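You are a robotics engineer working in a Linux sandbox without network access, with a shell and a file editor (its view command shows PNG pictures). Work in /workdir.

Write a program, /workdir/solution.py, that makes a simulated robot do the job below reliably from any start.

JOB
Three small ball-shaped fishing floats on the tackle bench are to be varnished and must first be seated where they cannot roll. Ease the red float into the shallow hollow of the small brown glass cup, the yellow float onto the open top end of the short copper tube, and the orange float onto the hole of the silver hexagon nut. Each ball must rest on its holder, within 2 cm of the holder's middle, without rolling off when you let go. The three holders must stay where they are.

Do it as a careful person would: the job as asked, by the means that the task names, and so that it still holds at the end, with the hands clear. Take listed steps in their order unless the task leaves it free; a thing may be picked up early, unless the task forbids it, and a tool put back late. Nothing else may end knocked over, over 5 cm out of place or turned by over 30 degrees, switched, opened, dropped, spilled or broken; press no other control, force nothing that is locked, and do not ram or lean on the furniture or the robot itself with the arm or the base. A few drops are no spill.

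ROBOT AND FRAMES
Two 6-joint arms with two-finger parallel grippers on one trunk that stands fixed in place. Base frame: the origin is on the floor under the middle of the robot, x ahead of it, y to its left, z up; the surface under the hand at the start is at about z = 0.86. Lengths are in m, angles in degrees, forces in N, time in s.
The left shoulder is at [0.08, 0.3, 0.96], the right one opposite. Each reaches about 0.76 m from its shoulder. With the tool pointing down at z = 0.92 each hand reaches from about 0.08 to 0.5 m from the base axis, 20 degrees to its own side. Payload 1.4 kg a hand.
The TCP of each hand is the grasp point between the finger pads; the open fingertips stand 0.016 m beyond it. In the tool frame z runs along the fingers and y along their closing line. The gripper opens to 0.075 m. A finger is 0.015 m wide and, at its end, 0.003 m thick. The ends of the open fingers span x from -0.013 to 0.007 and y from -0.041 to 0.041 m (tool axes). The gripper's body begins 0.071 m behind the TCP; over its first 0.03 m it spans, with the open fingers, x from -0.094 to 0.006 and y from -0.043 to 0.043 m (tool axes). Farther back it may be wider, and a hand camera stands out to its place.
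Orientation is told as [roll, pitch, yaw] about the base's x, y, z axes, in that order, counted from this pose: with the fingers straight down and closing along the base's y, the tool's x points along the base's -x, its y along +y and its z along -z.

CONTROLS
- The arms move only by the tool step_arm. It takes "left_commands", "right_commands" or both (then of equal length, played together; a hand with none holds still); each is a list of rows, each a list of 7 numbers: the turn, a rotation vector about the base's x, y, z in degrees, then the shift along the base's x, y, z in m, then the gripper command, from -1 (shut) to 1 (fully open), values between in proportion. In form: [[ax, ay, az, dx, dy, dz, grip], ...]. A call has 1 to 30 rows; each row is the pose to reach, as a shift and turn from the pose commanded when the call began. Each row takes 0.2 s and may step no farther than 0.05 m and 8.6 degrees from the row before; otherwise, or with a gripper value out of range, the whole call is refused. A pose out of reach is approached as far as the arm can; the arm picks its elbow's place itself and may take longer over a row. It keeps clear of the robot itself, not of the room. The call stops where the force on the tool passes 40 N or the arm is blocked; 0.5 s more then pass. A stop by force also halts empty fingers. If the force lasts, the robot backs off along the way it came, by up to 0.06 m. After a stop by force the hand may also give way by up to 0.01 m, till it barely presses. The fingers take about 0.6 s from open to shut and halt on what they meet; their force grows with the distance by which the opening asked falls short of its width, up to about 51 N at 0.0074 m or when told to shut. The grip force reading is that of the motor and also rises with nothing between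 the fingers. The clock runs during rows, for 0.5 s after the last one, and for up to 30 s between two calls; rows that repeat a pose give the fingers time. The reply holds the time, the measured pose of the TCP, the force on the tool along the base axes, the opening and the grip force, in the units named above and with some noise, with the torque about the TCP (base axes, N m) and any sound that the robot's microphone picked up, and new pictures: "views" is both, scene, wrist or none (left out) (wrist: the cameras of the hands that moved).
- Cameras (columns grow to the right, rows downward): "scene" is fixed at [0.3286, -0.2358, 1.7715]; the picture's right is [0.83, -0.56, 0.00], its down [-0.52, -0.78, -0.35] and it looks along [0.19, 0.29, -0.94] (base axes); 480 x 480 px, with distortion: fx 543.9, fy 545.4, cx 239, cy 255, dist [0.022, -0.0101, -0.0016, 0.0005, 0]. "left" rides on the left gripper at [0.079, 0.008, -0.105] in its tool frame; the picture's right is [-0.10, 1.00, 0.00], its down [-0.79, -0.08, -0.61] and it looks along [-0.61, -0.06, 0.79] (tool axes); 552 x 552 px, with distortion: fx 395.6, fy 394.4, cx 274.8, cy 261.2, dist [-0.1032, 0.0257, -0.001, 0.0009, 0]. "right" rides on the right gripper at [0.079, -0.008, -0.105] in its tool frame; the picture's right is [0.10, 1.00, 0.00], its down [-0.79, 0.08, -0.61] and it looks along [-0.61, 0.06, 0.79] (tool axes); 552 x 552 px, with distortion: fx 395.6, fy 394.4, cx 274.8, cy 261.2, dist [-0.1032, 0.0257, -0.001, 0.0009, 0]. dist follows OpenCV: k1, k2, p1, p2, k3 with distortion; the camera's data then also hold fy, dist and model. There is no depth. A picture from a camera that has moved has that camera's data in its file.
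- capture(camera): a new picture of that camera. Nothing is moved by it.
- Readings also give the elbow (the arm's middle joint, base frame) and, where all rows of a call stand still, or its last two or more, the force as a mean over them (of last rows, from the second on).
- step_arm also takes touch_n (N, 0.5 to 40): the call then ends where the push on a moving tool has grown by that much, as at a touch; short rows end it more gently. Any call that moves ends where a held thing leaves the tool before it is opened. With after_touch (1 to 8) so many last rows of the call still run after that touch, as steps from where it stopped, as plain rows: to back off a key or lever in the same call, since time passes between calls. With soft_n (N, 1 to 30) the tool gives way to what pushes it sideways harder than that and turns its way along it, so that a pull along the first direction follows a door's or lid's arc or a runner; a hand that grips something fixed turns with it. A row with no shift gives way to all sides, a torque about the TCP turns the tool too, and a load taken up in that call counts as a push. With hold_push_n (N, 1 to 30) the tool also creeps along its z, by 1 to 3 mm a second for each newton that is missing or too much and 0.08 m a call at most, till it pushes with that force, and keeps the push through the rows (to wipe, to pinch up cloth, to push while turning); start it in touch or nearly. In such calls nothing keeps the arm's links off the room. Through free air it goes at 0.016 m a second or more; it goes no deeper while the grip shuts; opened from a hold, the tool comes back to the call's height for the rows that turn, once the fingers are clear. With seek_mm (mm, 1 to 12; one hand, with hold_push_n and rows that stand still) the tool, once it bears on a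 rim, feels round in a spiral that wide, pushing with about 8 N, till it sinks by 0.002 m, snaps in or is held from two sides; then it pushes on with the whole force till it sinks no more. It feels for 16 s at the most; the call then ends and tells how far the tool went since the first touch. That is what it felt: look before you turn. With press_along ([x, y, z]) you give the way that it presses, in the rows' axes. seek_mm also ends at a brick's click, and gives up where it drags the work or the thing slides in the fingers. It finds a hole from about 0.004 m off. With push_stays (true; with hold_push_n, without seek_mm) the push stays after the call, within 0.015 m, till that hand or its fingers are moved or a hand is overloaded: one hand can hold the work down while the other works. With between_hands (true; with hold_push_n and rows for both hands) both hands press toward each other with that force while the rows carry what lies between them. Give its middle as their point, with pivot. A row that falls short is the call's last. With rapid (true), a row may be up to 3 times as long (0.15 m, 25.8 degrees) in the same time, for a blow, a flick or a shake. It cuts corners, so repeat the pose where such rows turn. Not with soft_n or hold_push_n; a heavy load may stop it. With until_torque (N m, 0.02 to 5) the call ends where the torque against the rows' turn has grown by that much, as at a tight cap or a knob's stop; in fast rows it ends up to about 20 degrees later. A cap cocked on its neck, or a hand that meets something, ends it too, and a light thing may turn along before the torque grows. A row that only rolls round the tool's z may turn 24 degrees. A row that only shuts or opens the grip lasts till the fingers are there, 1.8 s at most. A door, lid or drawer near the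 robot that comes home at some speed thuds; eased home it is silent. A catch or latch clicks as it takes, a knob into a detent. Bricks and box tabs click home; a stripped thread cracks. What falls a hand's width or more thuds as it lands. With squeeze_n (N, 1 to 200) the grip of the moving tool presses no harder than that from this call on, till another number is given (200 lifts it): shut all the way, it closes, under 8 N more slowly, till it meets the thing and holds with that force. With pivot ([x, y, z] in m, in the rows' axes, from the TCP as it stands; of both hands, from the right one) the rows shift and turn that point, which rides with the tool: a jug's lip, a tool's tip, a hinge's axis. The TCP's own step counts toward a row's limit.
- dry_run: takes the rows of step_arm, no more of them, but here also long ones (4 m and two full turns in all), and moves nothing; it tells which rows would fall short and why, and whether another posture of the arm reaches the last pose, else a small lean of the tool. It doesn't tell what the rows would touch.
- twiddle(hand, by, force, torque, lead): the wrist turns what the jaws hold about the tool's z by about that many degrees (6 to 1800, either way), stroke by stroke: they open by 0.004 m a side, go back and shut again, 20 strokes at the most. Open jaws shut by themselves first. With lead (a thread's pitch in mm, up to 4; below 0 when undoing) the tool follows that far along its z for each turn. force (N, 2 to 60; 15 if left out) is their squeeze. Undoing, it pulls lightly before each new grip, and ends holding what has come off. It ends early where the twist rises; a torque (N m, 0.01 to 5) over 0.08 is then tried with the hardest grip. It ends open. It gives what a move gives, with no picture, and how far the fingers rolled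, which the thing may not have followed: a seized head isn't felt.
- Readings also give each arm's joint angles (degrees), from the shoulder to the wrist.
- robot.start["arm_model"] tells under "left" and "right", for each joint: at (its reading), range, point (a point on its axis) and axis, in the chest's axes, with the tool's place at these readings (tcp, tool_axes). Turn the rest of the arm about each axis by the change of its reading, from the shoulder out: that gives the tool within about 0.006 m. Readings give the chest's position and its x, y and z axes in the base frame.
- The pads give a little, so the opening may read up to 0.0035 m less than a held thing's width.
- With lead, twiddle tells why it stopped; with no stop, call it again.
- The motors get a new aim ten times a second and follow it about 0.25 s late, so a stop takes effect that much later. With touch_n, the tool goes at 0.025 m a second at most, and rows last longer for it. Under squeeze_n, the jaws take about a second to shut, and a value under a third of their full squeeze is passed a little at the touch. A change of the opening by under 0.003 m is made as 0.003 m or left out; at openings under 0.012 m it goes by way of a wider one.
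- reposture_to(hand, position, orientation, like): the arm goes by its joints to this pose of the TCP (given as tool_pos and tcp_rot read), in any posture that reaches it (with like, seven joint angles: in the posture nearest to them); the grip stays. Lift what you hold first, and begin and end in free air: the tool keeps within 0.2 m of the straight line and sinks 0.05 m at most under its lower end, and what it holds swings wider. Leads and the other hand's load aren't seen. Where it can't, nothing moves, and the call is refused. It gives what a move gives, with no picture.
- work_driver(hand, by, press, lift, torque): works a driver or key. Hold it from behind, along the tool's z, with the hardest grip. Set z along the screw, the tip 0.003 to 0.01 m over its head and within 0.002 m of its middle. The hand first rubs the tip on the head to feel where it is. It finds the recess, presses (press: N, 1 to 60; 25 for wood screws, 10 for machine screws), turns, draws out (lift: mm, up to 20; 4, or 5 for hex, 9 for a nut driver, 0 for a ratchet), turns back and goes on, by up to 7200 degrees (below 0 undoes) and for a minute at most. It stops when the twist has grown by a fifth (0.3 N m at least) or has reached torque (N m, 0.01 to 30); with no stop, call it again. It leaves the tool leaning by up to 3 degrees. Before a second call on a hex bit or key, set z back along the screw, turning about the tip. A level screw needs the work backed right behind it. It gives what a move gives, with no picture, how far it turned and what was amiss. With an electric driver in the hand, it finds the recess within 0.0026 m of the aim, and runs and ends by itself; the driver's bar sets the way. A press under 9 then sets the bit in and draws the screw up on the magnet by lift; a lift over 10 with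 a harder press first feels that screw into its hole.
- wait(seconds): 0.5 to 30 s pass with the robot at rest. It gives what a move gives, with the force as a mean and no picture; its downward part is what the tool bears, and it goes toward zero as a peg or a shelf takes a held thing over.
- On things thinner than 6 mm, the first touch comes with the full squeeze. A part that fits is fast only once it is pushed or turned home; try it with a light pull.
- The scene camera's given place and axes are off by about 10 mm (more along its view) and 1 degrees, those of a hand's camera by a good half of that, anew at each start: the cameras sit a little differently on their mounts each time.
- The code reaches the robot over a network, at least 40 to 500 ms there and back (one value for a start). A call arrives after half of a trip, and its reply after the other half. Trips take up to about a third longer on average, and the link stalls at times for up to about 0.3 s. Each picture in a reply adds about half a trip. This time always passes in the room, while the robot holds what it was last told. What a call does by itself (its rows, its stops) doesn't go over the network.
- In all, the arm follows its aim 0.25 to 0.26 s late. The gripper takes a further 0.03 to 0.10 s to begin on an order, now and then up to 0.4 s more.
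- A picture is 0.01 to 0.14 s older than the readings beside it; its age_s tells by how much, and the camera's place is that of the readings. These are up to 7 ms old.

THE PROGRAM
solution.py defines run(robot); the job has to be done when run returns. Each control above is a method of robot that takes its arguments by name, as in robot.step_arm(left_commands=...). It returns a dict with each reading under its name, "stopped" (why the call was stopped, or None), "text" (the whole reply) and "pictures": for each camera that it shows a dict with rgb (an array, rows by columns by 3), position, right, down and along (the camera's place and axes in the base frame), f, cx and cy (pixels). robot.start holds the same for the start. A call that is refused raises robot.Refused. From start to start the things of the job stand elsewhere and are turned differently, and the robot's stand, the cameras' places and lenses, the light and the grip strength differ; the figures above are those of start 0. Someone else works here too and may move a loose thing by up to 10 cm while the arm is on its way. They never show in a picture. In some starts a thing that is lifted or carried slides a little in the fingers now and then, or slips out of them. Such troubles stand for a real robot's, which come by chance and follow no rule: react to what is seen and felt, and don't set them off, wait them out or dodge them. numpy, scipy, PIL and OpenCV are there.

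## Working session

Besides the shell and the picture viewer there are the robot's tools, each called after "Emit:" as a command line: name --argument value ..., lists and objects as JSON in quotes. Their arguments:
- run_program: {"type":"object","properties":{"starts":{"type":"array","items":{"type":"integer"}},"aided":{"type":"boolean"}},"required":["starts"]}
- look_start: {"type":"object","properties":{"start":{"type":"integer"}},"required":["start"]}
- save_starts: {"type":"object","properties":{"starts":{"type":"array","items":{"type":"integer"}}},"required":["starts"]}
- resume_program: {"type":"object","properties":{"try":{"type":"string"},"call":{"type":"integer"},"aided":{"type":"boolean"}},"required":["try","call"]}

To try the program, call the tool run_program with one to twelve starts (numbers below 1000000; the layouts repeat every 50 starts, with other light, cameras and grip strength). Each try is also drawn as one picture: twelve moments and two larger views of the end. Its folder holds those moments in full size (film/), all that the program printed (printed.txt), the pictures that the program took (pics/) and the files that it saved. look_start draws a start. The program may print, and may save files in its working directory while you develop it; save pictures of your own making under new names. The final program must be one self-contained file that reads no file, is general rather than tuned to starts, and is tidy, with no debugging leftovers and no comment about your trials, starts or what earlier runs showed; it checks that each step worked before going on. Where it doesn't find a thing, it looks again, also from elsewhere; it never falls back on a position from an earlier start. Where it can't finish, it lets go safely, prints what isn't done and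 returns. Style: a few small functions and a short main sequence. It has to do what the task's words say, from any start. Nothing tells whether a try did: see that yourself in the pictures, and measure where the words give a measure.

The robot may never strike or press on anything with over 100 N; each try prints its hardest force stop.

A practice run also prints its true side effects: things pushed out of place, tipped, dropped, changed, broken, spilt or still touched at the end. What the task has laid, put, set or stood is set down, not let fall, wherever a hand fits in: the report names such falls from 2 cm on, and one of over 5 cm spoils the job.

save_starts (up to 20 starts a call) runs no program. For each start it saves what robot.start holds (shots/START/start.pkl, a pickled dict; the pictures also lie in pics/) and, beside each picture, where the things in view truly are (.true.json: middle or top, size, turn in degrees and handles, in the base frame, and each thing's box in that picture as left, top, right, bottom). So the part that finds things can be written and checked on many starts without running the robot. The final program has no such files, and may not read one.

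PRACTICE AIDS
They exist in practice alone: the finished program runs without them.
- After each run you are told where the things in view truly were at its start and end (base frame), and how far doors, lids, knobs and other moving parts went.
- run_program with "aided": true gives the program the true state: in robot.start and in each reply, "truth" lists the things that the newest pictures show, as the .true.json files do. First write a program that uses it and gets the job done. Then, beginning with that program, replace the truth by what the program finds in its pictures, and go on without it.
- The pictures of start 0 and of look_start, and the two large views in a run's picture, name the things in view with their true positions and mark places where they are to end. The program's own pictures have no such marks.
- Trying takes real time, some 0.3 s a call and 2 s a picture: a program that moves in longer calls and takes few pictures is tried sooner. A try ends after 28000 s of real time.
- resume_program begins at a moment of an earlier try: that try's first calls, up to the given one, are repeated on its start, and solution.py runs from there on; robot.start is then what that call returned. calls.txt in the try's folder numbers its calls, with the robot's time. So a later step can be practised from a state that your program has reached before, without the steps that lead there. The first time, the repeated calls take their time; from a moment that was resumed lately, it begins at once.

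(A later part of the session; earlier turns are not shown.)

View /workdir/runs/016_start10/film.png

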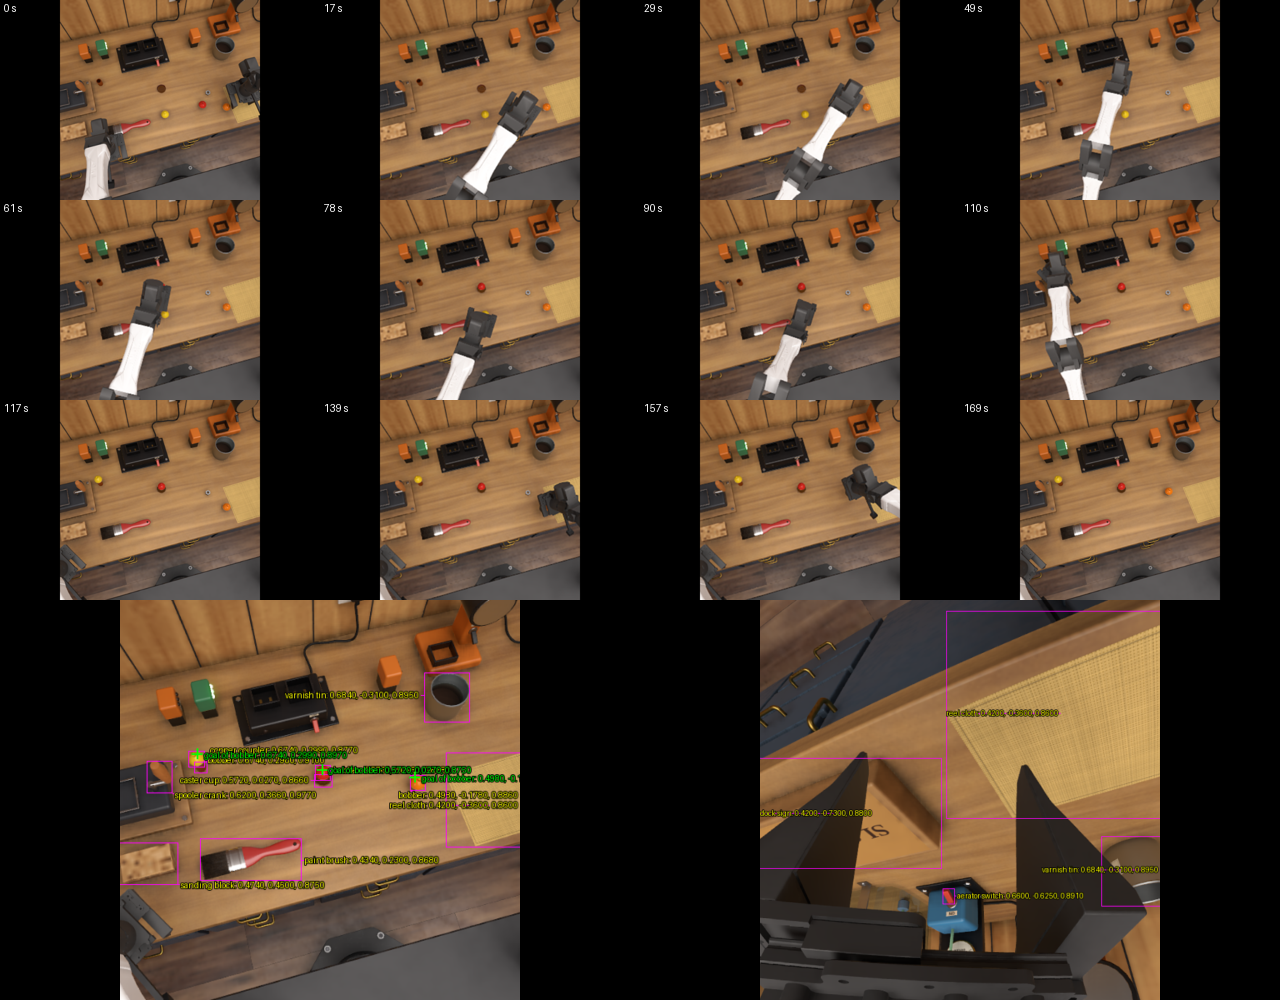

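Emit:
run_program --starts '[51,52,53,54,55,56,57,58,63,64]' --aided true

```text
start 51: the program ran to its end; ended at 181 s after 68 calls; force stops 0; side effects: none; picture: runs/017_start51/film.png
truly, at the start (base frame, m): bobber middle [0.515, 0.087, 0.876], turned -12.0 degrees; copper coupler middle [0.657, 0.291, 0.877], turned 92.0 degrees; bobber middle [0.445, 0.121, 0.876], turned -45.0 degrees; caster cup middle [0.617, 0.091, 0.866], turned -109.0 degrees; bobber middle [0.479, -0.142, 0.876], turned 74.0 degrees; hex nut middle [0.569, -0.045, 0.865], turned -52.0 degrees; reel cloth middle [0.42, -0.31, 0.86], its own corners [[0.513, -0.407, 0.86], [0.506, -0.207, 0.86], [0.327, -0.213, 0.86], [0.334, -0.413, 0.86]], 100% lying open; paint brush middle [0.38, 0.337, 0.868], turned 90.0 degrees; varnish tin middle [0.63, -0.203, 0.895], turned 0.0 degrees; sanding block middle [0.42, 0.557, 0.875], turned 90.0 degrees; middle top tackle chest drawer middle [0.565, 0.355, 0.702], slid to 0.0 (shut 0.0, open 0.385); right top tackle chest drawer middle [0.564, -0.059, 0.703], slid to 0.0 (shut 0.0, open 0.385); spooler crank middle [0.62, 0.416, 0.977], turned to 0.0 degrees (shut 0.0, open 360.0); battery pack middle [0.77, -0.14, 0.905], turned 0.0 degrees; reel spool middle [0.42, 0.69, 0.878], turned -90.0 degrees
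truly, at the end (base frame, m): bobber middle [0.659, 0.291, 0.91], turned 23.0 degrees; copper coupler middle [0.657, 0.291, 0.877], turned 92.0 degrees; bobber middle [0.618, 0.092, 0.888], turned -42.0 degrees; caster cup middle [0.617, 0.091, 0.866], turned -109.0 degrees; bobber middle [0.574, -0.044, 0.886], turned 78.0 degrees; paint brush middle [0.38, 0.337, 0.868], turned 90.0 degrees; sanding block middle [0.42, 0.557, 0.875], turned 90.0 degrees; reel cloth middle [0.42, -0.31, 0.86], its own corners [[0.513, -0.407, 0.86], [0.506, -0.207, 0.86], [0.327, -0.213, 0.86], [0.334, -0.413, 0.86]], 100% lying open; dock sign middle [0.42, -0.68, 0.88], turned -90.0 degrees; reel spool middle [0.42, 0.69, 0.878], turned -90.0 degrees; spooler crank middle [0.62, 0.416, 0.977], turned to 0.0 degrees (shut 0.0, open 360.0); reel spool middle [0.42, 0.78, 0.878], turned -90.0 degrees; aerator switch middle [0.66, -0.575, 0.891], turned to -0.0 degrees (shut 0.0, open 50.0); varnish tin middle [0.63, -0.203, 0.895], turned 0.0 degrees
truly, parts that move: middle top tackle chest drawer slides from 0 (shut) to 385 (open) mm: 0 at the start, 0 to 0 on the way, 0 at the end; right top tackle chest drawer slides from 0 (shut) to 385 (open) mm: 0 at the start, 0 to 0 on the way, 0 at the end; spooler crank turns from 0 (shut) to 360 (open) degrees: 0 at the start, 0 to 0 on the way, 0 at the end; aerator switch turns from 0 (shut) to 50 (open) degrees: -0 at the start, -0 to -0 on the way, -0 at the end; charger switch turns from 0 (shut) to 50 (open) degrees: -0 at the start, -0 to -0 on the way, -0 at the end; right second tackle chest drawer slides from 0 (shut) to 385 (open) mm: 0 at the start, 0 to 0 on the way, 0 at the end; dock lamp switch turns from 0 (shut) to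 50 (open) degrees: -0 at the start, -0 to -0 on the way, -0 at the end

start 52: the program ran to its end; ended at 150 s after 69 calls; force stops 0; side effects: none; picture: runs/017_start52/film.png
truly, at the start (base frame, m): bobber middle [0.412, -0.013, 0.876], turned -110.0 degrees; copper coupler middle [0.564, 0.179, 0.877], turned 173.0 degrees; bobber middle [0.516, 0.002, 0.876], turned 141.0 degrees; caster cup middle [0.557, -0.097, 0.866], turned 81.0 degrees; bobber middle [0.425, -0.22, 0.876], turned -5.0 degrees; hex nut middle [0.658, -0.183, 0.865], turned 58.0 degrees; reel cloth middle [0.42, -0.36, 0.86], its own corners [[0.513, -0.457, 0.86], [0.506, -0.257, 0.86], [0.327, -0.263, 0.86], [0.334, -0.463, 0.86]], 100% lying open; paint brush middle [0.441, 0.23, 0.868], turned 90.0 degrees; sanding block middle [0.481, 0.45, 0.875], turned 90.0 degrees; spooler crank middle [0.62, 0.366, 0.977], turned to 0.0 degrees (shut 0.0, open 360.0); varnish tin middle [0.691, -0.31, 0.895], turned 0.0 degrees; battery pack middle [0.77, -0.19, 0.905], turned 0.0 degrees; charger switch middle [0.7, 0.01, 0.879], turned to -0.0 degrees (shut 0.0, open 50.0); dock sign middle [0.42, -0.73, 0.88], turned -90.0 degrees
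truly, at the end (base frame, m): bobber middle [0.564, 0.178, 0.91], turned -83.0 degrees; copper coupler middle [0.564, 0.179, 0.877], turned 173.0 degrees; bobber middle [0.559, -0.098, 0.888], turned 130.0 degrees; caster cup middle [0.557, -0.097, 0.866], turned 81.0 degrees; bobber middle [0.66, -0.183, 0.886], turned -6.0 degrees; hex nut middle [0.658, -0.183, 0.865], turned 58.0 degrees; reel cloth middle [0.42, -0.36, 0.86], its own corners [[0.513, -0.457, 0.86], [0.506, -0.257, 0.86], [0.327, -0.263, 0.86], [0.334, -0.463, 0.86]], 100% lying open; sanding block middle [0.481, 0.45, 0.875], turned 90.0 degrees; paint brush middle [0.441, 0.23, 0.868], turned 90.0 degrees; spooler crank middle [0.62, 0.366, 0.977], turned to 0.0 degrees (shut 0.0, open 360.0); dock sign middle [0.42, -0.73, 0.88], turned -90.0 degrees; varnish tin middle [0.691, -0.31, 0.895], turned 0.0 degrees; aerator switch middle [0.66, -0.625, 0.891], turned to -0.0 degrees (shut 0.0, open 50.0)
truly, parts that move: spooler crank turns from 0 (shut) to 360 (open) degrees: 0 at the start, 0 to 0 on the way, 0 at the end; charger switch turns from 0 (shut) to 50 (open) degrees: -0 at the start, -0 to -0 on the way, -0 at the end; middle top tackle chest drawer slides from 0 (shut) to 385 (open) mm: 0 at the start, 0 to 0 on the way, 0 at the end; aerator switch turns from 0 (shut) to 50 (open) degrees: -0 at the start, -0 to -0 on the way, -0 at the end; right top tackle chest drawer slides from 0 (shut) to 385 (open) mm: 0 at the start, 0 to 0 on the way, 0 at the end; dock lamp switch turns from 0 (shut) to 50 (open) degrees: -0 at the start, -0 to -0 on the way, -0 at the end

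start 53: the program ran to its end; ended at 209 s after 79 calls; force stops 0; side effects: none; picture: runs/017_start53/film.png
truly, at the start (base frame, m): bobber middle [0.451, 0.014, 0.876], turned 16.0 degrees; copper coupler middle [0.707, 0.195, 0.877], turned -59.0 degrees; bobber middle [0.57, 0.056, 0.876], turned -122.0 degrees; caster cup middle [0.664, -0.086, 0.866], turned 159.0 degrees; bobber middle [0.575, -0.142, 0.876], turned -61.0 degrees; hex nut middle [0.697, -0.171, 0.865], turned -23.0 degrees; paint brush middle [0.48, 0.266, 0.868], turned 90.0 degrees; reel cloth middle [0.52, -0.36, 0.86], its own corners [[0.613, -0.457, 0.86], [0.606, -0.257, 0.86], [0.427, -0.263, 0.86], [0.434, -0.463, 0.86]], 100% lying open; sanding block middle [0.52, 0.486, 0.875], turned 90.0 degrees; middle top tackle chest drawer middle [0.665, 0.305, 0.702], slid to 0.0 (shut 0.0, open 0.385); varnish tin middle [0.73, -0.274, 0.895], turned 0.0 degrees; spooler crank middle [0.72, 0.366, 0.977], turned to 0.0 degrees (shut 0.0, open 360.0); reel spool middle [0.52, 0.64, 0.878], turned -90.0 degrees; right top tackle chest drawer middle [0.664, -0.109, 0.703], slid to 0.0 (shut 0.0, open 0.385); dock sign middle [0.52, -0.73, 0.88], turned -90.0 degrees
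truly, at the end (base frame, m): bobber middle [0.706, 0.195, 0.91], turned 21.0 degrees; copper coupler middle [0.707, 0.195, 0.877], turned -59.0 degrees; bobber middle [0.664, -0.086, 0.888], turned -154.0 degrees; caster cup middle [0.664, -0.086, 0.866], turned 159.0 degrees; bobber middle [0.696, -0.172, 0.886], turned -67.0 degrees; sanding block middle [0.52, 0.486, 0.875], turned 90.0 degrees; paint brush middle [0.48, 0.266, 0.868], turned 90.0 degrees; reel cloth middle [0.52, -0.36, 0.86], its own corners [[0.613, -0.457, 0.86], [0.606, -0.257, 0.86], [0.427, -0.263, 0.86], [0.434, -0.463, 0.86]], 100% lying open; reel spool middle [0.52, 0.64, 0.878], turned -90.0 degrees; dock sign middle [0.52, -0.73, 0.88], turned -90.0 degrees; spooler crank middle [0.72, 0.366, 0.977], turned to 0.0 degrees (shut 0.0, open 360.0)
truly, parts that move: middle top tackle chest drawer slides from 0 (shut) to 385 (open) mm: 0 at the start, 0 to 0 on the way, 0 at the end; spooler crank turns from 0 (shut) to 360 (open) degrees: 0 at the start, 0 to 0 on the way, 0 at the end; right top tackle chest drawer slides from 0 (shut) to 385 (open) mm: 0 at the start, 0 to 0 on the way, 0 at the end; charger switch turns from 0 (shut) to 50 (open) degrees: -0 at the start, -0 to -0 on the way, -0 at the end; dock lamp switch turns from 0 (shut) to 50 (open) degrees: -0 at the start, -0 to -0 on the way, -0 at the end
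Setback: the left hand's camera does not see the yellow float

start 54: the program ran to its end; ended at 221 s after 92 calls; force stops 0; side effects: none; picture: runs/017_start54/film.png
truly, at the start (base frame, m): bobber middle [0.47, 0.059, 0.876], turned 167.0 degrees; copper coupler middle [0.555, 0.165, 0.877], turned 62.0 degrees; bobber middle [0.448, -0.003, 0.876], turned -13.0 degrees; caster cup middle [0.669, 0.198, 0.866], turned -14.0 degrees; bobber middle [0.413, 0.049, 0.876], turned -10.0 degrees; hex nut middle [0.509, -0.002, 0.865], turned -29.0 degrees; reel cloth middle [0.42, -0.31, 0.86], its own corners [[0.513, -0.407, 0.86], [0.506, -0.207, 0.86], [0.327, -0.213, 0.86], [0.334, -0.413, 0.86]], 100% lying open; paint brush middle [0.38, 0.337, 0.868], turned 90.0 degrees; varnish tin middle [0.63, -0.203, 0.895], turned 0.0 degrees; sanding block middle [0.42, 0.557, 0.875], turned 90.0 degrees; middle top tackle chest drawer middle [0.565, 0.355, 0.702], slid to 0.0 (shut 0.0, open 0.385); spooler crank middle [0.62, 0.416, 0.977], turned to 0.0 degrees (shut 0.0, open 360.0); right top tackle chest drawer middle [0.564, -0.059, 0.703], slid to 0.0 (shut 0.0, open 0.385); dock lamp middle [0.771, -0.274, 1.0], turned -90.0 degrees; battery pack middle [0.77, -0.14, 0.905], turned 0.0 degrees
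truly, at the end (base frame, m): bobber middle [0.556, 0.166, 0.91], turned 173.0 degrees; copper coupler middle [0.555, 0.165, 0.877], turned 62.0 degrees; bobber middle [0.672, 0.197, 0.888], turned 13.0 degrees; caster cup middle [0.669, 0.198, 0.866], turned -14.0 degrees; bobber middle [0.51, -0.001, 0.886], turned -28.0 degrees; hex nut middle [0.509, -0.002, 0.865], turned -29.0 degrees; paint brush middle [0.38, 0.337, 0.868], turned 90.0 degrees; sanding block middle [0.42, 0.557, 0.875], turned 90.0 degrees; reel cloth middle [0.42, -0.31, 0.86], its own corners [[0.513, -0.407, 0.86], [0.506, -0.207, 0.86], [0.327, -0.213, 0.86], [0.334, -0.413, 0.86]], 100% lying open; dock sign middle [0.42, -0.68, 0.88], turned -90.0 degrees; spooler crank middle [0.62, 0.416, 0.977], turned to 0.0 degrees (shut 0.0, open 360.0); aerator switch middle [0.66, -0.575, 0.891], turned to -0.0 degrees (shut 0.0, open 50.0); varnish tin middle [0.63, -0.203, 0.895], turned 0.0 degrees
truly, parts that move: middle top tackle chest drawer slides from 0 (shut) to 385 (open) mm: 0 at the start, 0 to 0 on the way, 0 at the end; spooler crank turns from 0 (shut) to 360 (open) degrees: 0 at the start, 0 to 0 on the way, 0 at the end; right top tackle chest drawer slides from 0 (shut) to 385 (open) mm: 0 at the start, 0 to 0 on the way, 0 at the end; aerator switch turns from 0 (shut) to 50 (open) degrees: -0 at the start, -0 to -0 on the way, -0 at the end; charger switch turns from 0 (shut) to 50 (open) degrees: -0 at the start, -0 to -0 on the way, -0 at the end; right second tackle chest drawer slides from 0 (shut) to 385 (open) mm: 0 at the start, 0 to 0 on the way, 0 at the end; dock lamp switch turns from 0 (shut) to 50 (open) degrees: -0 at the start, -0 to -0 on the way, -0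 at the end
Setback: the left hand's camera does not see the nut

start 55: the program ran to its end; ended at 149 s after 68 calls; force stops 0; side effects: none; picture: runs/017_start55/film.png
truly, at the start (base frame, m): bobber middle [0.428, 0.049, 0.876], turned -118.0 degrees; copper coupler middle [0.447, 0.299, 0.877], turned 44.0 degrees; bobber middle [0.397, -0.119, 0.876], turned 176.0 degrees; caster cup middle [0.57, 0.152, 0.866], turned -163.0 degrees; bobber middle [0.488, -0.061, 0.876], turned 136.0 degrees; hex nut middle [0.624, -0.141, 0.865], turned 160.0 degrees; reel cloth middle [0.42, -0.36, 0.86], its own corners [[0.513, -0.457, 0.86], [0.506, -0.257, 0.86], [0.327, -0.263, 0.86], [0.334, -0.463, 0.86]], 100% lying open; paint brush middle [0.38, 0.26, 0.868], turned 90.0 degrees; sanding block middle [0.42, 0.48, 0.875], turned 90.0 degrees; varnish tin middle [0.63, -0.28, 0.895], turned 0.0 degrees; right top tackle chest drawer middle [0.564, -0.109, 0.703], slid to 0.0 (shut 0.0, open 0.385); middle top tackle chest drawer middle [0.565, 0.305, 0.702], slid to 0.0 (shut 0.0, open 0.385); spooler crank middle [0.62, 0.366, 0.977], turned to 0.0 degrees (shut 0.0, open 360.0); reel spool middle [0.42, 0.64, 0.878], turned -90.0 degrees; battery pack middle [0.77, -0.19, 0.905], turned 0.0 degrees; dock lamp middle [0.771, -0.351, 1.0], turned -90.0 degrees
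truly, at the end (base frame, m): bobber middle [0.447, 0.298, 0.91], turned -85.0 degrees; copper coupler middle [0.447, 0.299, 0.877], turned 44.0 degrees; bobber middle [0.57, 0.15, 0.888], turned -142.0 degrees; caster cup middle [0.57, 0.152, 0.866], turned -163.0 degrees; bobber middle [0.629, -0.14, 0.886], turned 128.0 degrees; hex nut middle [0.624, -0.141, 0.865], turned 160.0 degrees; sanding block middle [0.42, 0.48, 0.875], turned 90.0 degrees; reel cloth middle [0.42, -0.36, 0.86], its own corners [[0.513, -0.457, 0.86], [0.506, -0.257, 0.86], [0.327, -0.263, 0.86], [0.334, -0.463, 0.86]], 100% lying open; paint brush middle [0.38, 0.26, 0.868], turned 90.0 degrees; reel spool middle [0.42, 0.64, 0.878], turned -90.0 degrees; spooler crank middle [0.62, 0.366, 0.977], turned to 0.0 degrees (shut 0.0, open 360.0); dock sign middle [0.42, -0.73, 0.88], turned -90.0 degrees; reel spool middle [0.42, 0.73, 0.878], turned -90.0 degrees; varnish tin middle [0.63, -0.28, 0.895], turned 0.0 degrees; aerator switch middle [0.66, -0.625, 0.891], turned to -0.0 degrees (shut 0.0, open 50.0)
truly, parts that move: right top tackle chest drawer slides from 0 (shut) to 385 (open) mm: 0 at the start, 0 to 0 on the way, 0 at the end; middle top tackle chest drawer slides from 0 (shut) to 385 (open) mm: 0 at the start, 0 to 0 on the way, 0 at the end; spooler crank turns from 0 (shut) to 360 (open) degrees: 0 at the start, 0 to 0 on the way, 0 at the end; aerator switch turns from 0 (shut) to 50 (open) degrees: -0 at the start, -0 to -0 on the way, -0 at the end; charger switch turns from 0 (shut) to 50 (open) degrees: -0 at the start, -0 to -0 on the way, -0 at the end; right second tackle chest drawer slides from 0 (shut) to 385 (open) mm: 0 at the start, 0 to 0 on the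 way, 0 at the end; dock lamp switch turns from 0 (shut) to 50 (open) degrees: -0 at the start, -0 to -0 on the way, -0 at the end

start 56: the program ran to its end; ended at 172 s after 78 calls; force stops 0; side effects: none; picture: runs/017_start56/film.png
truly, at the start (base frame, m): bobber middle [0.433, 0.019, 0.876], turned 161.0 degrees; copper coupler middle [0.657, 0.175, 0.877], turned -142.0 degrees; bobber middle [0.558, -0.049, 0.876], turned -70.0 degrees; caster cup middle [0.626, -0.087, 0.866], turned -78.0 degrees; bobber middle [0.527, -0.139, 0.876], turned -38.0 degrees; hex nut middle [0.64, -0.203, 0.865], turned 132.0 degrees; reel cloth middle [0.47, -0.41, 0.86], its own corners [[0.563, -0.507, 0.86], [0.556, -0.307, 0.86], [0.377, -0.313, 0.86], [0.384, -0.513, 0.86]], 100% lying open; paint brush middle [0.466, 0.18, 0.868], turned 90.0 degrees; sanding block middle [0.506, 0.4, 0.875], turned 90.0 degrees; spooler crank middle [0.67, 0.316, 0.977], turned to 0.0 degrees (shut 0.0, open 360.0); middle top tackle chest drawer middle [0.615, 0.255, 0.702], slid to 0.0 (shut 0.0, open 0.385); right top tackle chest drawer middle [0.614, -0.159, 0.703], slid to 0.0 (shut 0.0, open 0.385); varnish tin middle [0.716, -0.36, 0.895], turned 0.0 degrees; battery pack middle [0.82, -0.24, 0.905], turned 0.0 degrees; middle second tackle chest drawer middle [0.615, 0.255, 0.517], slid to 0.0 (shut 0.0, open 0.385); charger switch middle [0.75, -0.04, 0.879], turned to -0.0 degrees (shut 0.0, open 50.0)
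truly, at the end (base frame, m): bobber middle [0.658, 0.175, 0.91], turned -174.0 degrees; copper coupler middle [0.657, 0.175, 0.877], turned -142.0 degrees; bobber middle [0.626, -0.086, 0.888], turned -60.0 degrees; caster cup middle [0.626, -0.087, 0.866], turned -78.0 degrees; bobber middle [0.64, -0.202, 0.886], turned -48.0 degrees; hex nut middle [0.64, -0.203, 0.865], turned 132.0 degrees; reel cloth middle [0.47, -0.41, 0.86], its own corners [[0.563, -0.507, 0.86], [0.556, -0.307, 0.86], [0.377, -0.313, 0.86], [0.384, -0.513, 0.86]], 100% lying open; sanding block middle [0.506, 0.4, 0.875], turned 90.0 degrees; paint brush middle [0.466, 0.18, 0.868], turned 90.0 degrees; spooler crank middle [0.67, 0.316, 0.977], turned to 0.0 degrees (shut 0.0, open 360.0); dock sign middle [0.47, -0.78, 0.88], turned -90.0 degrees; varnish tin middle [0.716, -0.36, 0.895], turned 0.0 degrees
truly, parts that move: spooler crank turns from 0 (shut) to 360 (open) degrees: 0 at the start, 0 to 0 on the way, 0 at the end; middle top tackle chest drawer slides from 0 (shut) to 385 (open) mm: 0 at the start, 0 to 0 on the way, 0 at the end; right top tackle chest drawer slides from 0 (shut) to 385 (open) mm: 0 at the start, 0 to 0 on the way, 0 at the end; middle second tackle chest drawer slides from 0 (shut) to 385 (open) mm: 0 at the start, 0 to 0 on the way, 0 at the end; charger switch turns from 0 (shut) to 50 (open) degrees: -0 at the start, -0 to -0 on the way, -0 at the end; right second tackle chest drawer slides from 0 (shut) to 385 (open) mm: 0 at the start, 0 to 0 on the way, 0 at the end; dock lamp switch turns from 0 (shut) to 50 (open) degrees: -0 at the start, -0 to -0 on the way, -0 at the end
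Setback: the right hand's camera does not see the red float

start 57: the program ran to its end; ended at 171 s after 72 calls; force stops 0; side effects: none; picture: runs/017_start57/film.png
truly, at the start (base frame, m): bobber middle [0.473, 0.057, 0.876], turned 154.0 degrees; copper coupler middle [0.635, 0.167, 0.877], turned -152.0 degrees; bobber middle [0.53, -0.092, 0.876], turned 0.0 degrees; caster cup middle [0.576, 0.091, 0.866], turned -80.0 degrees; bobber middle [0.412, -0.163, 0.876], turned 3.0 degrees; hex nut middle [0.579, -0.248, 0.865], turned -84.0 degrees; reel cloth middle [0.47, -0.41, 0.86], its own corners [[0.563, -0.507, 0.86], [0.556, -0.307, 0.86], [0.377, -0.313, 0.86], [0.384, -0.513, 0.86]], 100% lying open; paint brush middle [0.43, 0.218, 0.868], turned 90.0 degrees; sanding block middle [0.47, 0.438, 0.875], turned 90.0 degrees; varnish tin middle [0.68, -0.322, 0.895], turned 0.0 degrees; right top tackle chest drawer middle [0.614, -0.159, 0.703], slid to 0.0 (shut 0.0, open 0.385); middle top tackle chest drawer middle [0.615, 0.255, 0.702], slid to 0.0 (shut 0.0, open 0.385); charger switch middle [0.75, -0.04, 0.879], turned to -0.0 degrees (shut 0.0, open 50.0); dock lamp middle [0.821, -0.393, 1.0], turned -90.0 degrees
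truly, at the end (base frame, m): bobber middle [0.638, 0.167, 0.91], turned -147.0 degrees; copper coupler middle [0.635, 0.167, 0.877], turned -152.0 degrees; bobber middle [0.575, 0.091, 0.888], turned 17.0 degrees; caster cup middle [0.576, 0.091, 0.866], turned -80.0 degrees; bobber middle [0.58, -0.247, 0.886], turned -15.0 degrees; hex nut middle [0.579, -0.248, 0.865], turned -84.0 degrees; reel cloth middle [0.47, -0.41, 0.86], its own corners [[0.563, -0.507, 0.86], [0.556, -0.307, 0.86], [0.377, -0.313, 0.86], [0.384, -0.513, 0.86]], 100% lying open; paint brush middle [0.43, 0.218, 0.868], turned 90.0 degrees; spooler crank middle [0.67, 0.316, 0.977], turned to 0.0 degrees (shut 0.0, open 360.0); dock sign middle [0.47, -0.78, 0.88], turned -90.0 degrees; varnish tin middle [0.68, -0.322, 0.895], turned 0.0 degrees
truly, parts that move: right top tackle chest drawer slides from 0 (shut) to 385 (open) mm: 0 at the start, 0 to 0 on the way, 0 at the end; middle top tackle chest drawer slides from 0 (shut) to 385 (open) mm: 0 at the start, 0 to 0 on the way, 0 at the end; charger switch turns from 0 (shut) to 50 (open) degrees: -0 at the start, -0 to -0 on the way, -0 at the end; spooler crank turns from 0 (shut) to 360 (open) degrees: 0 at the start, 0 to 0 on the way, 0 at the end; right second tackle chest drawer slides from 0 (shut) to 385 (open) mm: 0 at the start, 0 to 0 on the way, 0 at the end; dock lamp switch turns from 0 (shut) to 50 (open) degrees: -0 at the start, -0 to -0 on the way, -0 at the end

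start 58: the program ran to its end; ended at 149 s after 65 calls; force stops 0; side effects: none; picture: runs/017_start58/film.png
truly, at the start (base frame, m): bobber middle [0.504, 0.032, 0.876], turned 46.0 degrees; copper coupler middle [0.519, 0.259, 0.877], turned 130.0 degrees; bobber middle [0.351, -0.088, 0.876], turned 96.0 degrees; caster cup middle [0.416, -0.001, 0.866], turned -96.0 degrees; bobber middle [0.456, -0.105, 0.876], turned 155.0 degrees; hex nut middle [0.545, -0.273, 0.865], turned -55.0 degrees; paint brush middle [0.332, 0.18, 0.868], turned 90.0 degrees; reel cloth middle [0.42, -0.41, 0.86], its own corners [[0.513, -0.507, 0.86], [0.506, -0.307, 0.86], [0.327, -0.313, 0.86], [0.334, -0.513, 0.86]], 100% lying open; sanding block middle [0.372, 0.4, 0.875], turned 90.0 degrees; varnish tin middle [0.582, -0.36, 0.895], turned 0.0 degrees; spooler crank middle [0.62, 0.316, 0.977], turned to 0.0 degrees (shut 0.0, open 360.0); dock lamp switch middle [0.697, -0.46, 0.938], turned to -0.0 degrees (shut 0.0, open 50.0); dock lamp middle [0.723, -0.431, 1.0], turned -90.0 degrees; battery pack middle [0.77, -0.24, 0.905], turned 0.0 degrees; charger switch middle [0.7, -0.04, 0.879], turned to -0.0 degrees (shut 0.0, open 50.0); battery pack middle [0.82, 0.2, 0.905], turned 0.0 degrees
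truly, at the end (base frame, m): bobber middle [0.517, 0.259, 0.91], turned 104.0 degrees; copper coupler middle [0.519, 0.259, 0.877], turned 130.0 degrees; bobber middle [0.416, -0.002, 0.888], turned 111.0 degrees; caster cup middle [0.416, -0.001, 0.866], turned -96.0 degrees; bobber middle [0.547, -0.273, 0.886], turned 130.0 degrees; hex nut middle [0.545, -0.273, 0.865], turned -55.0 degrees; sanding block middle [0.372, 0.4, 0.875], turned 90.0 degrees; reel cloth middle [0.42, -0.41, 0.86], its own corners [[0.513, -0.507, 0.86], [0.506, -0.307, 0.86], [0.327, -0.313, 0.86], [0.334, -0.513, 0.86]], 100% lying open; paint brush middle [0.332, 0.18, 0.868], turned 90.0 degrees; varnish tin middle [0.582, -0.36, 0.895], turned 0.0 degrees; spooler crank middle [0.62, 0.316, 0.977], turned to 0.0 degrees (shut 0.0, open 360.0); dock sign middle [0.42, -0.78, 0.88], turned -90.0 degrees; dock lamp switch middle [0.697, -0.46, 0.938], turned to -0.0 degrees (shut 0.0, open 50.0); dock lamp middle [0.723, -0.431, 1.0], turned -90.0 degrees
truly, parts that move: spooler crank turns from 0 (shut) to 360 (open) degrees: 0 at the start, 0 to 0 on the way, 0 at the end; dock lamp switch turns from 0 (shut) to 50 (open) degrees: -0 at the start, -0 to -0 on the way, -0 at the end; charger switch turns from 0 (shut) to 50 (open) degrees: -0 at the start, -0 to -0 on the way, -0 at the end; middle top tackle chest drawer slides from 0 (shut) to 385 (open) mm: 0 at the start, 0 to 0 on the way, 0 at the end; right top tackle chest drawer slides from 0 (shut) to 385 (open) mm: 0 at the start, 0 to 0 on the way, 0 at the end; right second tackle chest drawer slides from 0 (shut) to 385 (open) mm: 0 at the start, 0 to 0 on the way, 0 at the end; aerator switch turns from 0 (shut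) to 50 (open) degrees: -0 at the start, -0 to -0 on the way, -0 at the end

start 63: the program ran to its end; ended at 182 s after 69 calls; force stops 0; side effects: none; picture: runs/017_start63/film.png
truly, at the start (base frame, m): bobber middle [0.378, 0.023, 0.876], turned 61.0 degrees; copper coupler middle [0.72, 0.118, 0.877], turned 141.0 degrees; bobber middle [0.508, -0.006, 0.876], turned -114.0 degrees; caster cup middle [0.637, 0.043, 0.866], turned -99.0 degrees; bobber middle [0.44, -0.138, 0.876], turned -105.0 degrees; hex nut middle [0.565, -0.086, 0.865], turned -110.0 degrees; reel cloth middle [0.47, -0.31, 0.86], its own corners [[0.563, -0.407, 0.86], [0.556, -0.207, 0.86], [0.377, -0.213, 0.86], [0.384, -0.413, 0.86]], 100% lying open; paint brush middle [0.43, 0.239, 0.868], turned 90.0 degrees; sanding block middle [0.47, 0.459, 0.875], turned 90.0 degrees; varnish tin middle [0.68, -0.301, 0.895], turned 0.0 degrees; middle top tackle chest drawer middle [0.615, 0.355, 0.702], slid to 0.0 (shut 0.0, open 0.385); right top tackle chest drawer middle [0.614, -0.059, 0.703], slid to 0.0 (shut 0.0, open 0.385); spooler crank middle [0.67, 0.416, 0.977], turned to 0.0 degrees (shut 0.0, open 360.0); reel spool middle [0.47, 0.69, 0.878], turned -90.0 degrees
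truly, at the end (base frame, m): bobber middle [0.72, 0.117, 0.91], turned 86.0 degrees; copper coupler middle [0.72, 0.118, 0.877], turned 141.0 degrees; bobber middle [0.637, 0.044, 0.888], turned -103.0 degrees; caster cup middle [0.637, 0.043, 0.866], turned -99.0 degrees; bobber middle [0.565, -0.086, 0.886], turned -105.0 degrees; sanding block middle [0.47, 0.459, 0.875], turned 90.0 degrees; reel cloth middle [0.47, -0.31, 0.86], its own corners [[0.563, -0.407, 0.86], [0.556, -0.207, 0.86], [0.377, -0.213, 0.86], [0.384, -0.413, 0.86]], 100% lying open; paint brush middle [0.43, 0.239, 0.868], turned 90.0 degrees; dock sign middle [0.47, -0.68, 0.88], turned -90.0 degrees; reel spool middle [0.47, 0.69, 0.878], turned -90.0 degrees; spooler crank middle [0.67, 0.416, 0.977], turned to 0.0 degrees (shut 0.0, open 360.0); reel spool middle [0.47, 0.78, 0.878], turned -90.0 degrees; varnish tin middle [0.68, -0.301, 0.895], turned 0.0 degrees
truly, parts that move: middle top tackle chest drawer slides from 0 (shut) to 385 (open) mm: 0 at the start, 0 to 0 on the way, 0 at the end; right top tackle chest drawer slides from 0 (shut) to 385 (open) mm: 0 at the start, 0 to 0 on the way, 0 at the end; spooler crank turns from 0 (shut) to 360 (open) degrees: 0 at the start, 0 to 0 on the way, 0 at the end; aerator switch turns from 0 (shut) to 50 (open) degrees: -0 at the start, -0 to -0 on the way, -0 at the end; charger switch turns from 0 (shut) to 50 (open) degrees: -0 at the start, -0 to -0 on the way, -0 at the end; right second tackle chest drawer slides from 0 (shut) to 385 (open) mm: 0 at the start, 0 to 0 on the way, 0 at the end

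start 64: the program ran to its end; ended at 169 s after 76 calls; force stops 0; side effects: none; picture: runs/017_start64/film.png
truly, at the start (base frame, m): bobber middle [0.465, 0.089, 0.876], turned 89.0 degrees; copper coupler middle [0.653, 0.039, 0.877], turned -71.0 degrees; bobber middle [0.447, -0.003, 0.876], turned -121.0 degrees; caster cup middle [0.584, 0.11, 0.866], turned 159.0 degrees; bobber middle [0.454, -0.162, 0.876], turned 61.0 degrees; hex nut middle [0.61, -0.195, 0.865], turned 156.0 degrees; reel cloth middle [0.42, -0.36, 0.86], its own corners [[0.513, -0.457, 0.86], [0.506, -0.257, 0.86], [0.327, -0.263, 0.86], [0.334, -0.463, 0.86]], 100% lying open; paint brush middle [0.439, 0.23, 0.868], turned 90.0 degrees; sanding block middle [0.479, 0.45, 0.875], turned 90.0 degrees; varnish tin middle [0.689, -0.31, 0.895], turned 0.0 degrees; battery pack middle [0.77, -0.19, 0.905], turned 0.0 degrees; charger switch middle [0.7, 0.01, 0.879], turned to -0.0 degrees (shut 0.0, open 50.0); aerator switch middle [0.66, -0.625, 0.891], turned to -0.0 degrees (shut 0.0, open 50.0); dock lamp switch middle [0.804, -0.41, 0.938], turned to -0.0 degrees (shut 0.0, open 50.0); battery pack middle [0.82, 0.25, 0.905], turned 0.0 degrees; dock sign middle [0.42, -0.73, 0.88], turned -90.0 degrees
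truly, at the end (base frame, m): bobber middle [0.653, 0.039, 0.91], turned 102.0 degrees; copper coupler middle [0.653, 0.039, 0.877], turned -71.0 degrees; bobber middle [0.586, 0.109, 0.888], turned -99.0 degrees; caster cup middle [0.584, 0.11, 0.866], turned 159.0 degrees; bobber middle [0.609, -0.194, 0.886], turned 24.0 degrees; reel cloth middle [0.42, -0.36, 0.86], its own corners [[0.513, -0.457, 0.86], [0.506, -0.257, 0.86], [0.327, -0.263, 0.86], [0.334, -0.463, 0.86]], 100% lying open; sanding block middle [0.479, 0.45, 0.875], turned 90.0 degrees; paint brush middle [0.439, 0.23, 0.868], turned 90.0 degrees; dock sign middle [0.42, -0.73, 0.88], turned -90.0 degrees; aerator switch middle [0.66, -0.625, 0.891], turned to -0.0 degrees (shut 0.0, open 50.0); varnish tin middle [0.689, -0.31, 0.895], turned 0.0 degrees
truly, parts that move: charger switch turns from 0 (shut) to 50 (open) degrees: -0 at the start, -0 to -0 on the way, -0 at the end; aerator switch turns from 0 (shut) to 50 (open) degrees: -0 at the start, -0 to -0 on the way, -0 at the end; dock lamp switch turns from 0 (shut) to 50 (open) degrees: -0 at the start, -0 to -0 on the way, -0 at the end; spooler crank turns from 0 (shut) to 360 (open) degrees: 0 at the start, 0 to 0 on the way, 0 at the end; middle top tackle chest drawer slides from 0 (shut) to 385 (open) mm: 0 at the start, 0 to 0 on the way, 0 at the end; right top tackle chest drawer slides from 0 (shut) to 385 (open) mm: 0 at the start, 0 to 0 on the way, 0 at the end; right second tackle chest drawer slides from 0 (shut) to 385 (open) mm: 0 at the start, 0 to 0 on the way, 0 at the end
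Setback: the right hand's camera does not see the orange float
```

```bash
cd /workdir && export OMP_NUM_THREADS=1 OPENBLAS_NUM_THREADS=1 && python dev/p4.py '017_*' && grep -n -B24 -A20 '>> Setback' runs/017_start54/out.txt | cut -c1-280; for s in 53 56 64; do echo == $s; grep -e survey -e Setback runs/017_start$s/out.txt | cut -c1-280; done
```

```text
start51  63 r nut  lean 37 legs 5 miss [ 3.4  0.1  1.6] held [ 6.0 -1.2  1.0] tilt 3 creep [ 0.5 -0.1  1.1] end [ 5.0 -0.8  0.0] 0
start55  43 l tube lean 37 legs 5 miss [ 0.8 -0.3  1.7] held [-1.0 -1.0  3.0] tilt 1 creep [ 0.7 -0.6  0.1] end [-0.0 -1.0  0.0] 0
start55  63 r nut  lean 36 legs 5 miss [ 2.8 -0.5  1.6] held [ 5.0 -0.8  1.0] tilt 2 creep [ 0.1 -1.2  0.4] end [ 5.0 -0.8  0.0] 0
30 held|miss|end mean [ 0.8 -0.2  1.0  0.7 -0.2  0.9  0.9 -0.2  0.0] sd [ 1.9  0.9  0.8  1.2  0.6  0.6  1.6  0.9  0.0]
143-    skew [-1.8  2.7  1.5] mount [2.3 3.2 0.1] [-0. -0.  1.]
144-51 pick_up/close_in/advance l [0.3999, 0.0544, 0.9012] miss [ 0.5 -0.   0.6] w0.057 F[-3.4, 2.2, -0.2] 
145-    locate orange 1.50 moved [ 0.1 -0.1  0.3]
146-52 pick_up/close_in/advance l [0.4054, 0.0503, 0.8908] miss [-0.5  0.6 -1. ] w0.057 F[-4.0, 1.0, -0.6] 
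147-    locate orange 1.50 moved [-0.1 -0.3  0.3]
148-53 pick_up/close_in/advance l [0.4099, 0.0465, 0.8875] miss [ 0.2 -0.1  0.7] w0.057 F[-3.3, 2.4, 0.7] 
149-    locate orange 1.41 moved [-0.7 -0.2  0.3]
150-    locate orange 1.41 moved [-0.1 -0.1 -0.1]
151-54 pick_up/set_fingers l [0.4123, 0.0449, 0.8885] miss [ 2.4 -1.6  1. ] w0.030 F[-3.2, 1.1, -0.1] 
152-55 pick_up/rise l [0.4163, 0.0424, 0.9813] miss [ 0.2  0.3 -9.8] w0.029 F[0.7, 0.1, -1.9] 
153-56 seat_float/stand_off l [0.4518, 0.0295, 1.0019] miss [-0.6 -1.5 10.5] w0.029 F[-4.3, 2.8, -3.5] 
154-    locate nut 2.32 moved [ 1.7  2.9 -2. ]
155-    locate nut 2.34 moved [ 0.   0.1 -0. ]
156-    skew [-2.5  3.6  2.1] mount [2.3 3.2 0.1] 
157-57 seat_float/close_in/advance l [0.4704, 0.041, 0.9639] miss [ 0.1 -0.2  5. ] w0.029 F[-0.5, -0.7, 1.3] 
158-    locate orange 0.72 moved [-4.5  2.2 -6.9]
159-    hold [ 3.9 -0.   7.2]
160-    locate nut 1.82 moved [ 1.9 -3.6 -2.9]
161-    locate nut 1.87 moved [-0.   0.   0.1]
162-    skew [-3.8  1.   3. ] mount [2.3 3.2 0.1] 
163-58 seat_float/close_in/advance l [0.496, 0.0201, 0.9218] miss [ 0.2  4.3 -4.9] w0.029 F[-4.6, 3.9, -1.3] 
164-    locate orange 0.63 moved [  1.2   1.7 -10.2]
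165-    hold [ 3.9 -0.   7.2]
166-    locate nut 0.66 moved [-6.6 -4.9 -3. ]
167:>> Setback: the left hand's camera does not see the nut
168-59 withdraw/set_down/rise l [0.4978, 0.0184, 0.9788] miss [  1.4  -1.5 -12.6] w0.029 F[0.4, 0.5, -1.9] 
169-60 withdraw/set_down/rise l [0.4975, 0.0183, 0.9921] miss [ 0.2 -0.4  0.7] w0.029 F[0.6, -0.5, -1.2] 
170-61 withdraw/set_down/stand_off l [0.3572, 0.0836, 1.0006] miss [ 2.7 -1.7  9.2] w0.029 F[1.1, 0.1, -1.4] 
171-62 withdraw/set_down l [0.3637, 0.0785, 0.9574] miss [-1.7  1.   5.8] w0.029 F[-0.6, 0.1, 0.9] 
172-63 withdraw/set_down l [0.3863, 0.0624, 0.9123] miss [-3.6  2.4 -5.9] w0.029 F[-2.6, 1.2, 0.2] 
173-64 withdraw/set_down l [0.4077, 0.0477, 0.9081] miss [ 4.1 -2.5  8.5] w0.029 F[-3.9, 2.4, 1.7] 
174-65 withdraw/set_down l [0.4185, 0.0399, 0.9068] miss [ 9.6 -6.5 14.6] w0.029 F[-1.4, 1.8, 6.1] 
175-66 withdraw/set_down l [0.4259, 0.0345, 0.9049] miss [ 14.6 -10.2  16.5] w0.029 F[1.8, -0.4, 9.1] 
176-67 withdraw/set_down/let_go/set_fingers l [0.4106, 0.0452, 0.8828] miss [-15.3  10.7 -22.1] w0.052 F[-2.7, 2.1, 4.0] 
177-68 withdraw/clear_away/rise l [0.4047, 0.049, 0.9677] miss [-10.5   7.2 -23.3] w0.052 F[-0.9, 0.9, -2.8] 
178-69 withdraw/clear_away/rise l [0.4039, 0.0487, 0.9905] miss [ 0.1 -0.9 -0.9] w0.052 F[1.1, -0.7, -1.9] 
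179-70 withdraw/clear_away/park l [0.2898, 0.429, 0.9976] miss [-0.2 -1.   7.6] w0.075 F[-2.6, -2.3, -2.2] 
180-    survey {'cup': [0.696, 0.193, 0.872], 'tube': [0.578, 0.159, 0.894], 'nut': [0.531, -0.009, 0.87], 'red': [0.705, 0.196, 0.876], 'yellow': [0.594, 0.17, 0.876], 'orange': [0.449, 0.033, 0.876]} seated {'red', 'yellow'} shift [-0.021  0.001  0.004] clutter 1180
181-    plan orange cost 0.0 right (h42 l34) (h33 l34)
182-72 stand_off r [0.3706, -0.0183, 0.9921] miss [-3.  -3.9  0.7] w0.075 F[-2.7, -3.6, -1.0] 
183-    locate orange 1.63 moved [ -5.1  -0.3 -12.3]
184-    locate orange 1.78 moved [ 0.6  0.8 -1.1]
185-    skew [ 3.4 -1.7 -2.2] mount [ -0.4   2.5 -12. ] [-0. -0.  1.]
186-    plan orange cost 0.0 right (h42 l34) (h32 l34)
187-73 stand_off r [0.3771, -0.0139, 0.981] miss [0.1 3.6 0.8] w0.075 F[-0.2, 1.4, 0.8] 
== 53
    survey {'red': [0.562, 0.078, 0.876], 'cup': [0.658, -0.063, 0.872], 'yellow': [0.443, 0.036, 0.876], 'tube': [0.698, 0.218, 0.894], 'orange': [0.569, -0.121, 0.876], 'nut': [0.691, -0.148, 0.87]} seated set() shift [0. 0. 0.] clutter 330
    survey {'cup': [0.658, -0.063, 0.872], 'tube': [0.698, 0.218, 0.894], 'nut': [0.691, -0.148, 0.87], 'red': [0.659, -0.061, 0.876], 'yellow': [0.443, 0.036, 0.876], 'orange': [0.568, -0.12, 0.876]} seated {'red'} shift [ 0.01  -0.024 -0.002] clutter 333
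>> Setback: the left hand's camera does not see the yellow float
    survey {'cup': [0.658, -0.063, 0.872], 'tube': [0.698, 0.218, 0.894], 'nut': [0.691, -0.148, 0.87], 'red': [0.659, -0.061, 0.876], 'yellow': [0.525, 0.039, 0.876], 'orange': [0.569, -0.121, 0.876]} seated {'red'} shift [ 0.004 -0.027 -0.001] clutter 332
    survey {'cup': [0.658, -0.063, 0.872], 'tube': [0.698, 0.218, 0.894], 'nut': [0.691, -0.148, 0.87], 'red': [0.659, -0.061, 0.876], 'yellow': [0.702, 0.233, 0.876], 'orange': [0.568, -0.12, 0.876]} seated {'yellow', 'red'} shift [ 0.01  -0.024  0.006] clutter 335
    survey {'cup': [0.658, -0.063, 0.872], 'tube': [0.698, 0.218, 0.894], 'nut': [0.691, -0.148, 0.87], 'red': [0.659, -0.061, 0.876], 'yellow': [0.702, 0.233, 0.876], 'orange': [0.691, -0.148, 0.876]} seated {'orange', 'yellow', 'red'} shift [ 0.01  -0.025 -0.005] clutter 335
== 56
    survey {'red': [0.572, -0.048, 0.876], 'cup': [0.641, -0.086, 0.872], 'yellow': [0.445, 0.019, 0.876], 'tube': [0.669, 0.178, 0.894], 'orange': [0.541, -0.139, 0.876], 'nut': [0.658, -0.204, 0.87]} seated set() shift [0. 0. 0.] clutter 755
>> Setback: the right hand's camera does not see the red float
    survey {'cup': [0.641, -0.086, 0.872], 'tube': [0.669, 0.178, 0.894], 'nut': [0.658, -0.204, 0.87], 'red': [0.591, -0.114, 0.876], 'yellow': [0.445, 0.019, 0.876], 'orange': [0.541, -0.139, 0.876]} seated set() shift [-0.012  0.004 -0.007] clutter 753
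    survey {'cup': [0.641, -0.086, 0.872], 'tube': [0.669, 0.178, 0.894], 'nut': [0.658, -0.204, 0.87], 'red': [0.648, -0.088, 0.876], 'yellow': [0.445, 0.019, 0.876], 'orange': [0.541, -0.139, 0.876]} seated {'red'} shift [-0.011 -0.004 -0.006] clutter 754
    survey {'cup': [0.641, -0.086, 0.872], 'tube': [0.669, 0.178, 0.894], 'nut': [0.658, -0.204, 0.87], 'red': [0.648, -0.088, 0.876], 'yellow': [0.689, 0.182, 0.876], 'orange': [0.541, -0.139, 0.876]} seated {'yellow', 'red'} shift [-0.004  0.004 -0.011] clutter 754
    survey {'cup': [0.641, -0.086, 0.872], 'tube': [0.669, 0.178, 0.894], 'nut': [0.658, -0.204, 0.87], 'red': [0.648, -0.088, 0.876], 'yellow': [0.689, 0.182, 0.876], 'orange': [0.662, -0.207, 0.876]} seated {'yellow', 'orange', 'red'} shift [-0.011 -0.003 -0.005] clutter 753
== 64
    survey {'red': [0.439, -0.002, 0.876], 'cup': [0.577, 0.109, 0.872], 'yellow': [0.458, 0.09, 0.876], 'tube': [0.643, 0.038, 0.894], 'orange': [0.444, -0.16, 0.876], 'nut': [0.599, -0.195, 0.87]} seated set() shift [0. 0. 0.] clutter 1009
    survey {'cup': [0.577, 0.109, 0.872], 'tube': [0.643, 0.037, 0.894], 'nut': [0.599, -0.195, 0.87], 'red': [0.582, 0.108, 0.876], 'yellow': [0.458, 0.09, 0.876], 'orange': [0.444, -0.16, 0.876]} seated {'red'} shift [ 0.006 -0.007  0.003] clutter 1010
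    survey {'cup': [0.577, 0.109, 0.872], 'tube': [0.643, 0.037, 0.894], 'nut': [0.599, -0.195, 0.87], 'red': [0.582, 0.108, 0.876], 'yellow': [0.657, 0.035, 0.876], 'orange': [0.444, -0.16, 0.876]} seated {'red', 'yellow'} shift [ 0.007 -0.004  0.003] clutter 1009
>> Setback: the right hand's camera does not see the orange float
    survey {'cup': [0.577, 0.109, 0.872], 'tube': [0.643, 0.037, 0.894], 'nut': [0.599, -0.195, 0.87], 'red': [0.582, 0.109, 0.876], 'yellow': [0.657, 0.035, 0.876], 'orange': [0.461, -0.1, 0.876]} seated {'red', 'yellow'} shift [ 0.01  -0.004 -0.004] clutter 1009
    survey {'cup': [0.577, 0.109, 0.872], 'tube': [0.643, 0.037, 0.894], 'nut': [0.599, -0.195, 0.87], 'red': [0.582, 0.109, 0.876], 'yellow': [0.657, 0.035, 0.876], 'orange': [0.6, -0.197, 0.876]} seated {'red', 'yellow', 'orange'} shift [ 0.009 -0.003 -0.002] clutter 1009
```

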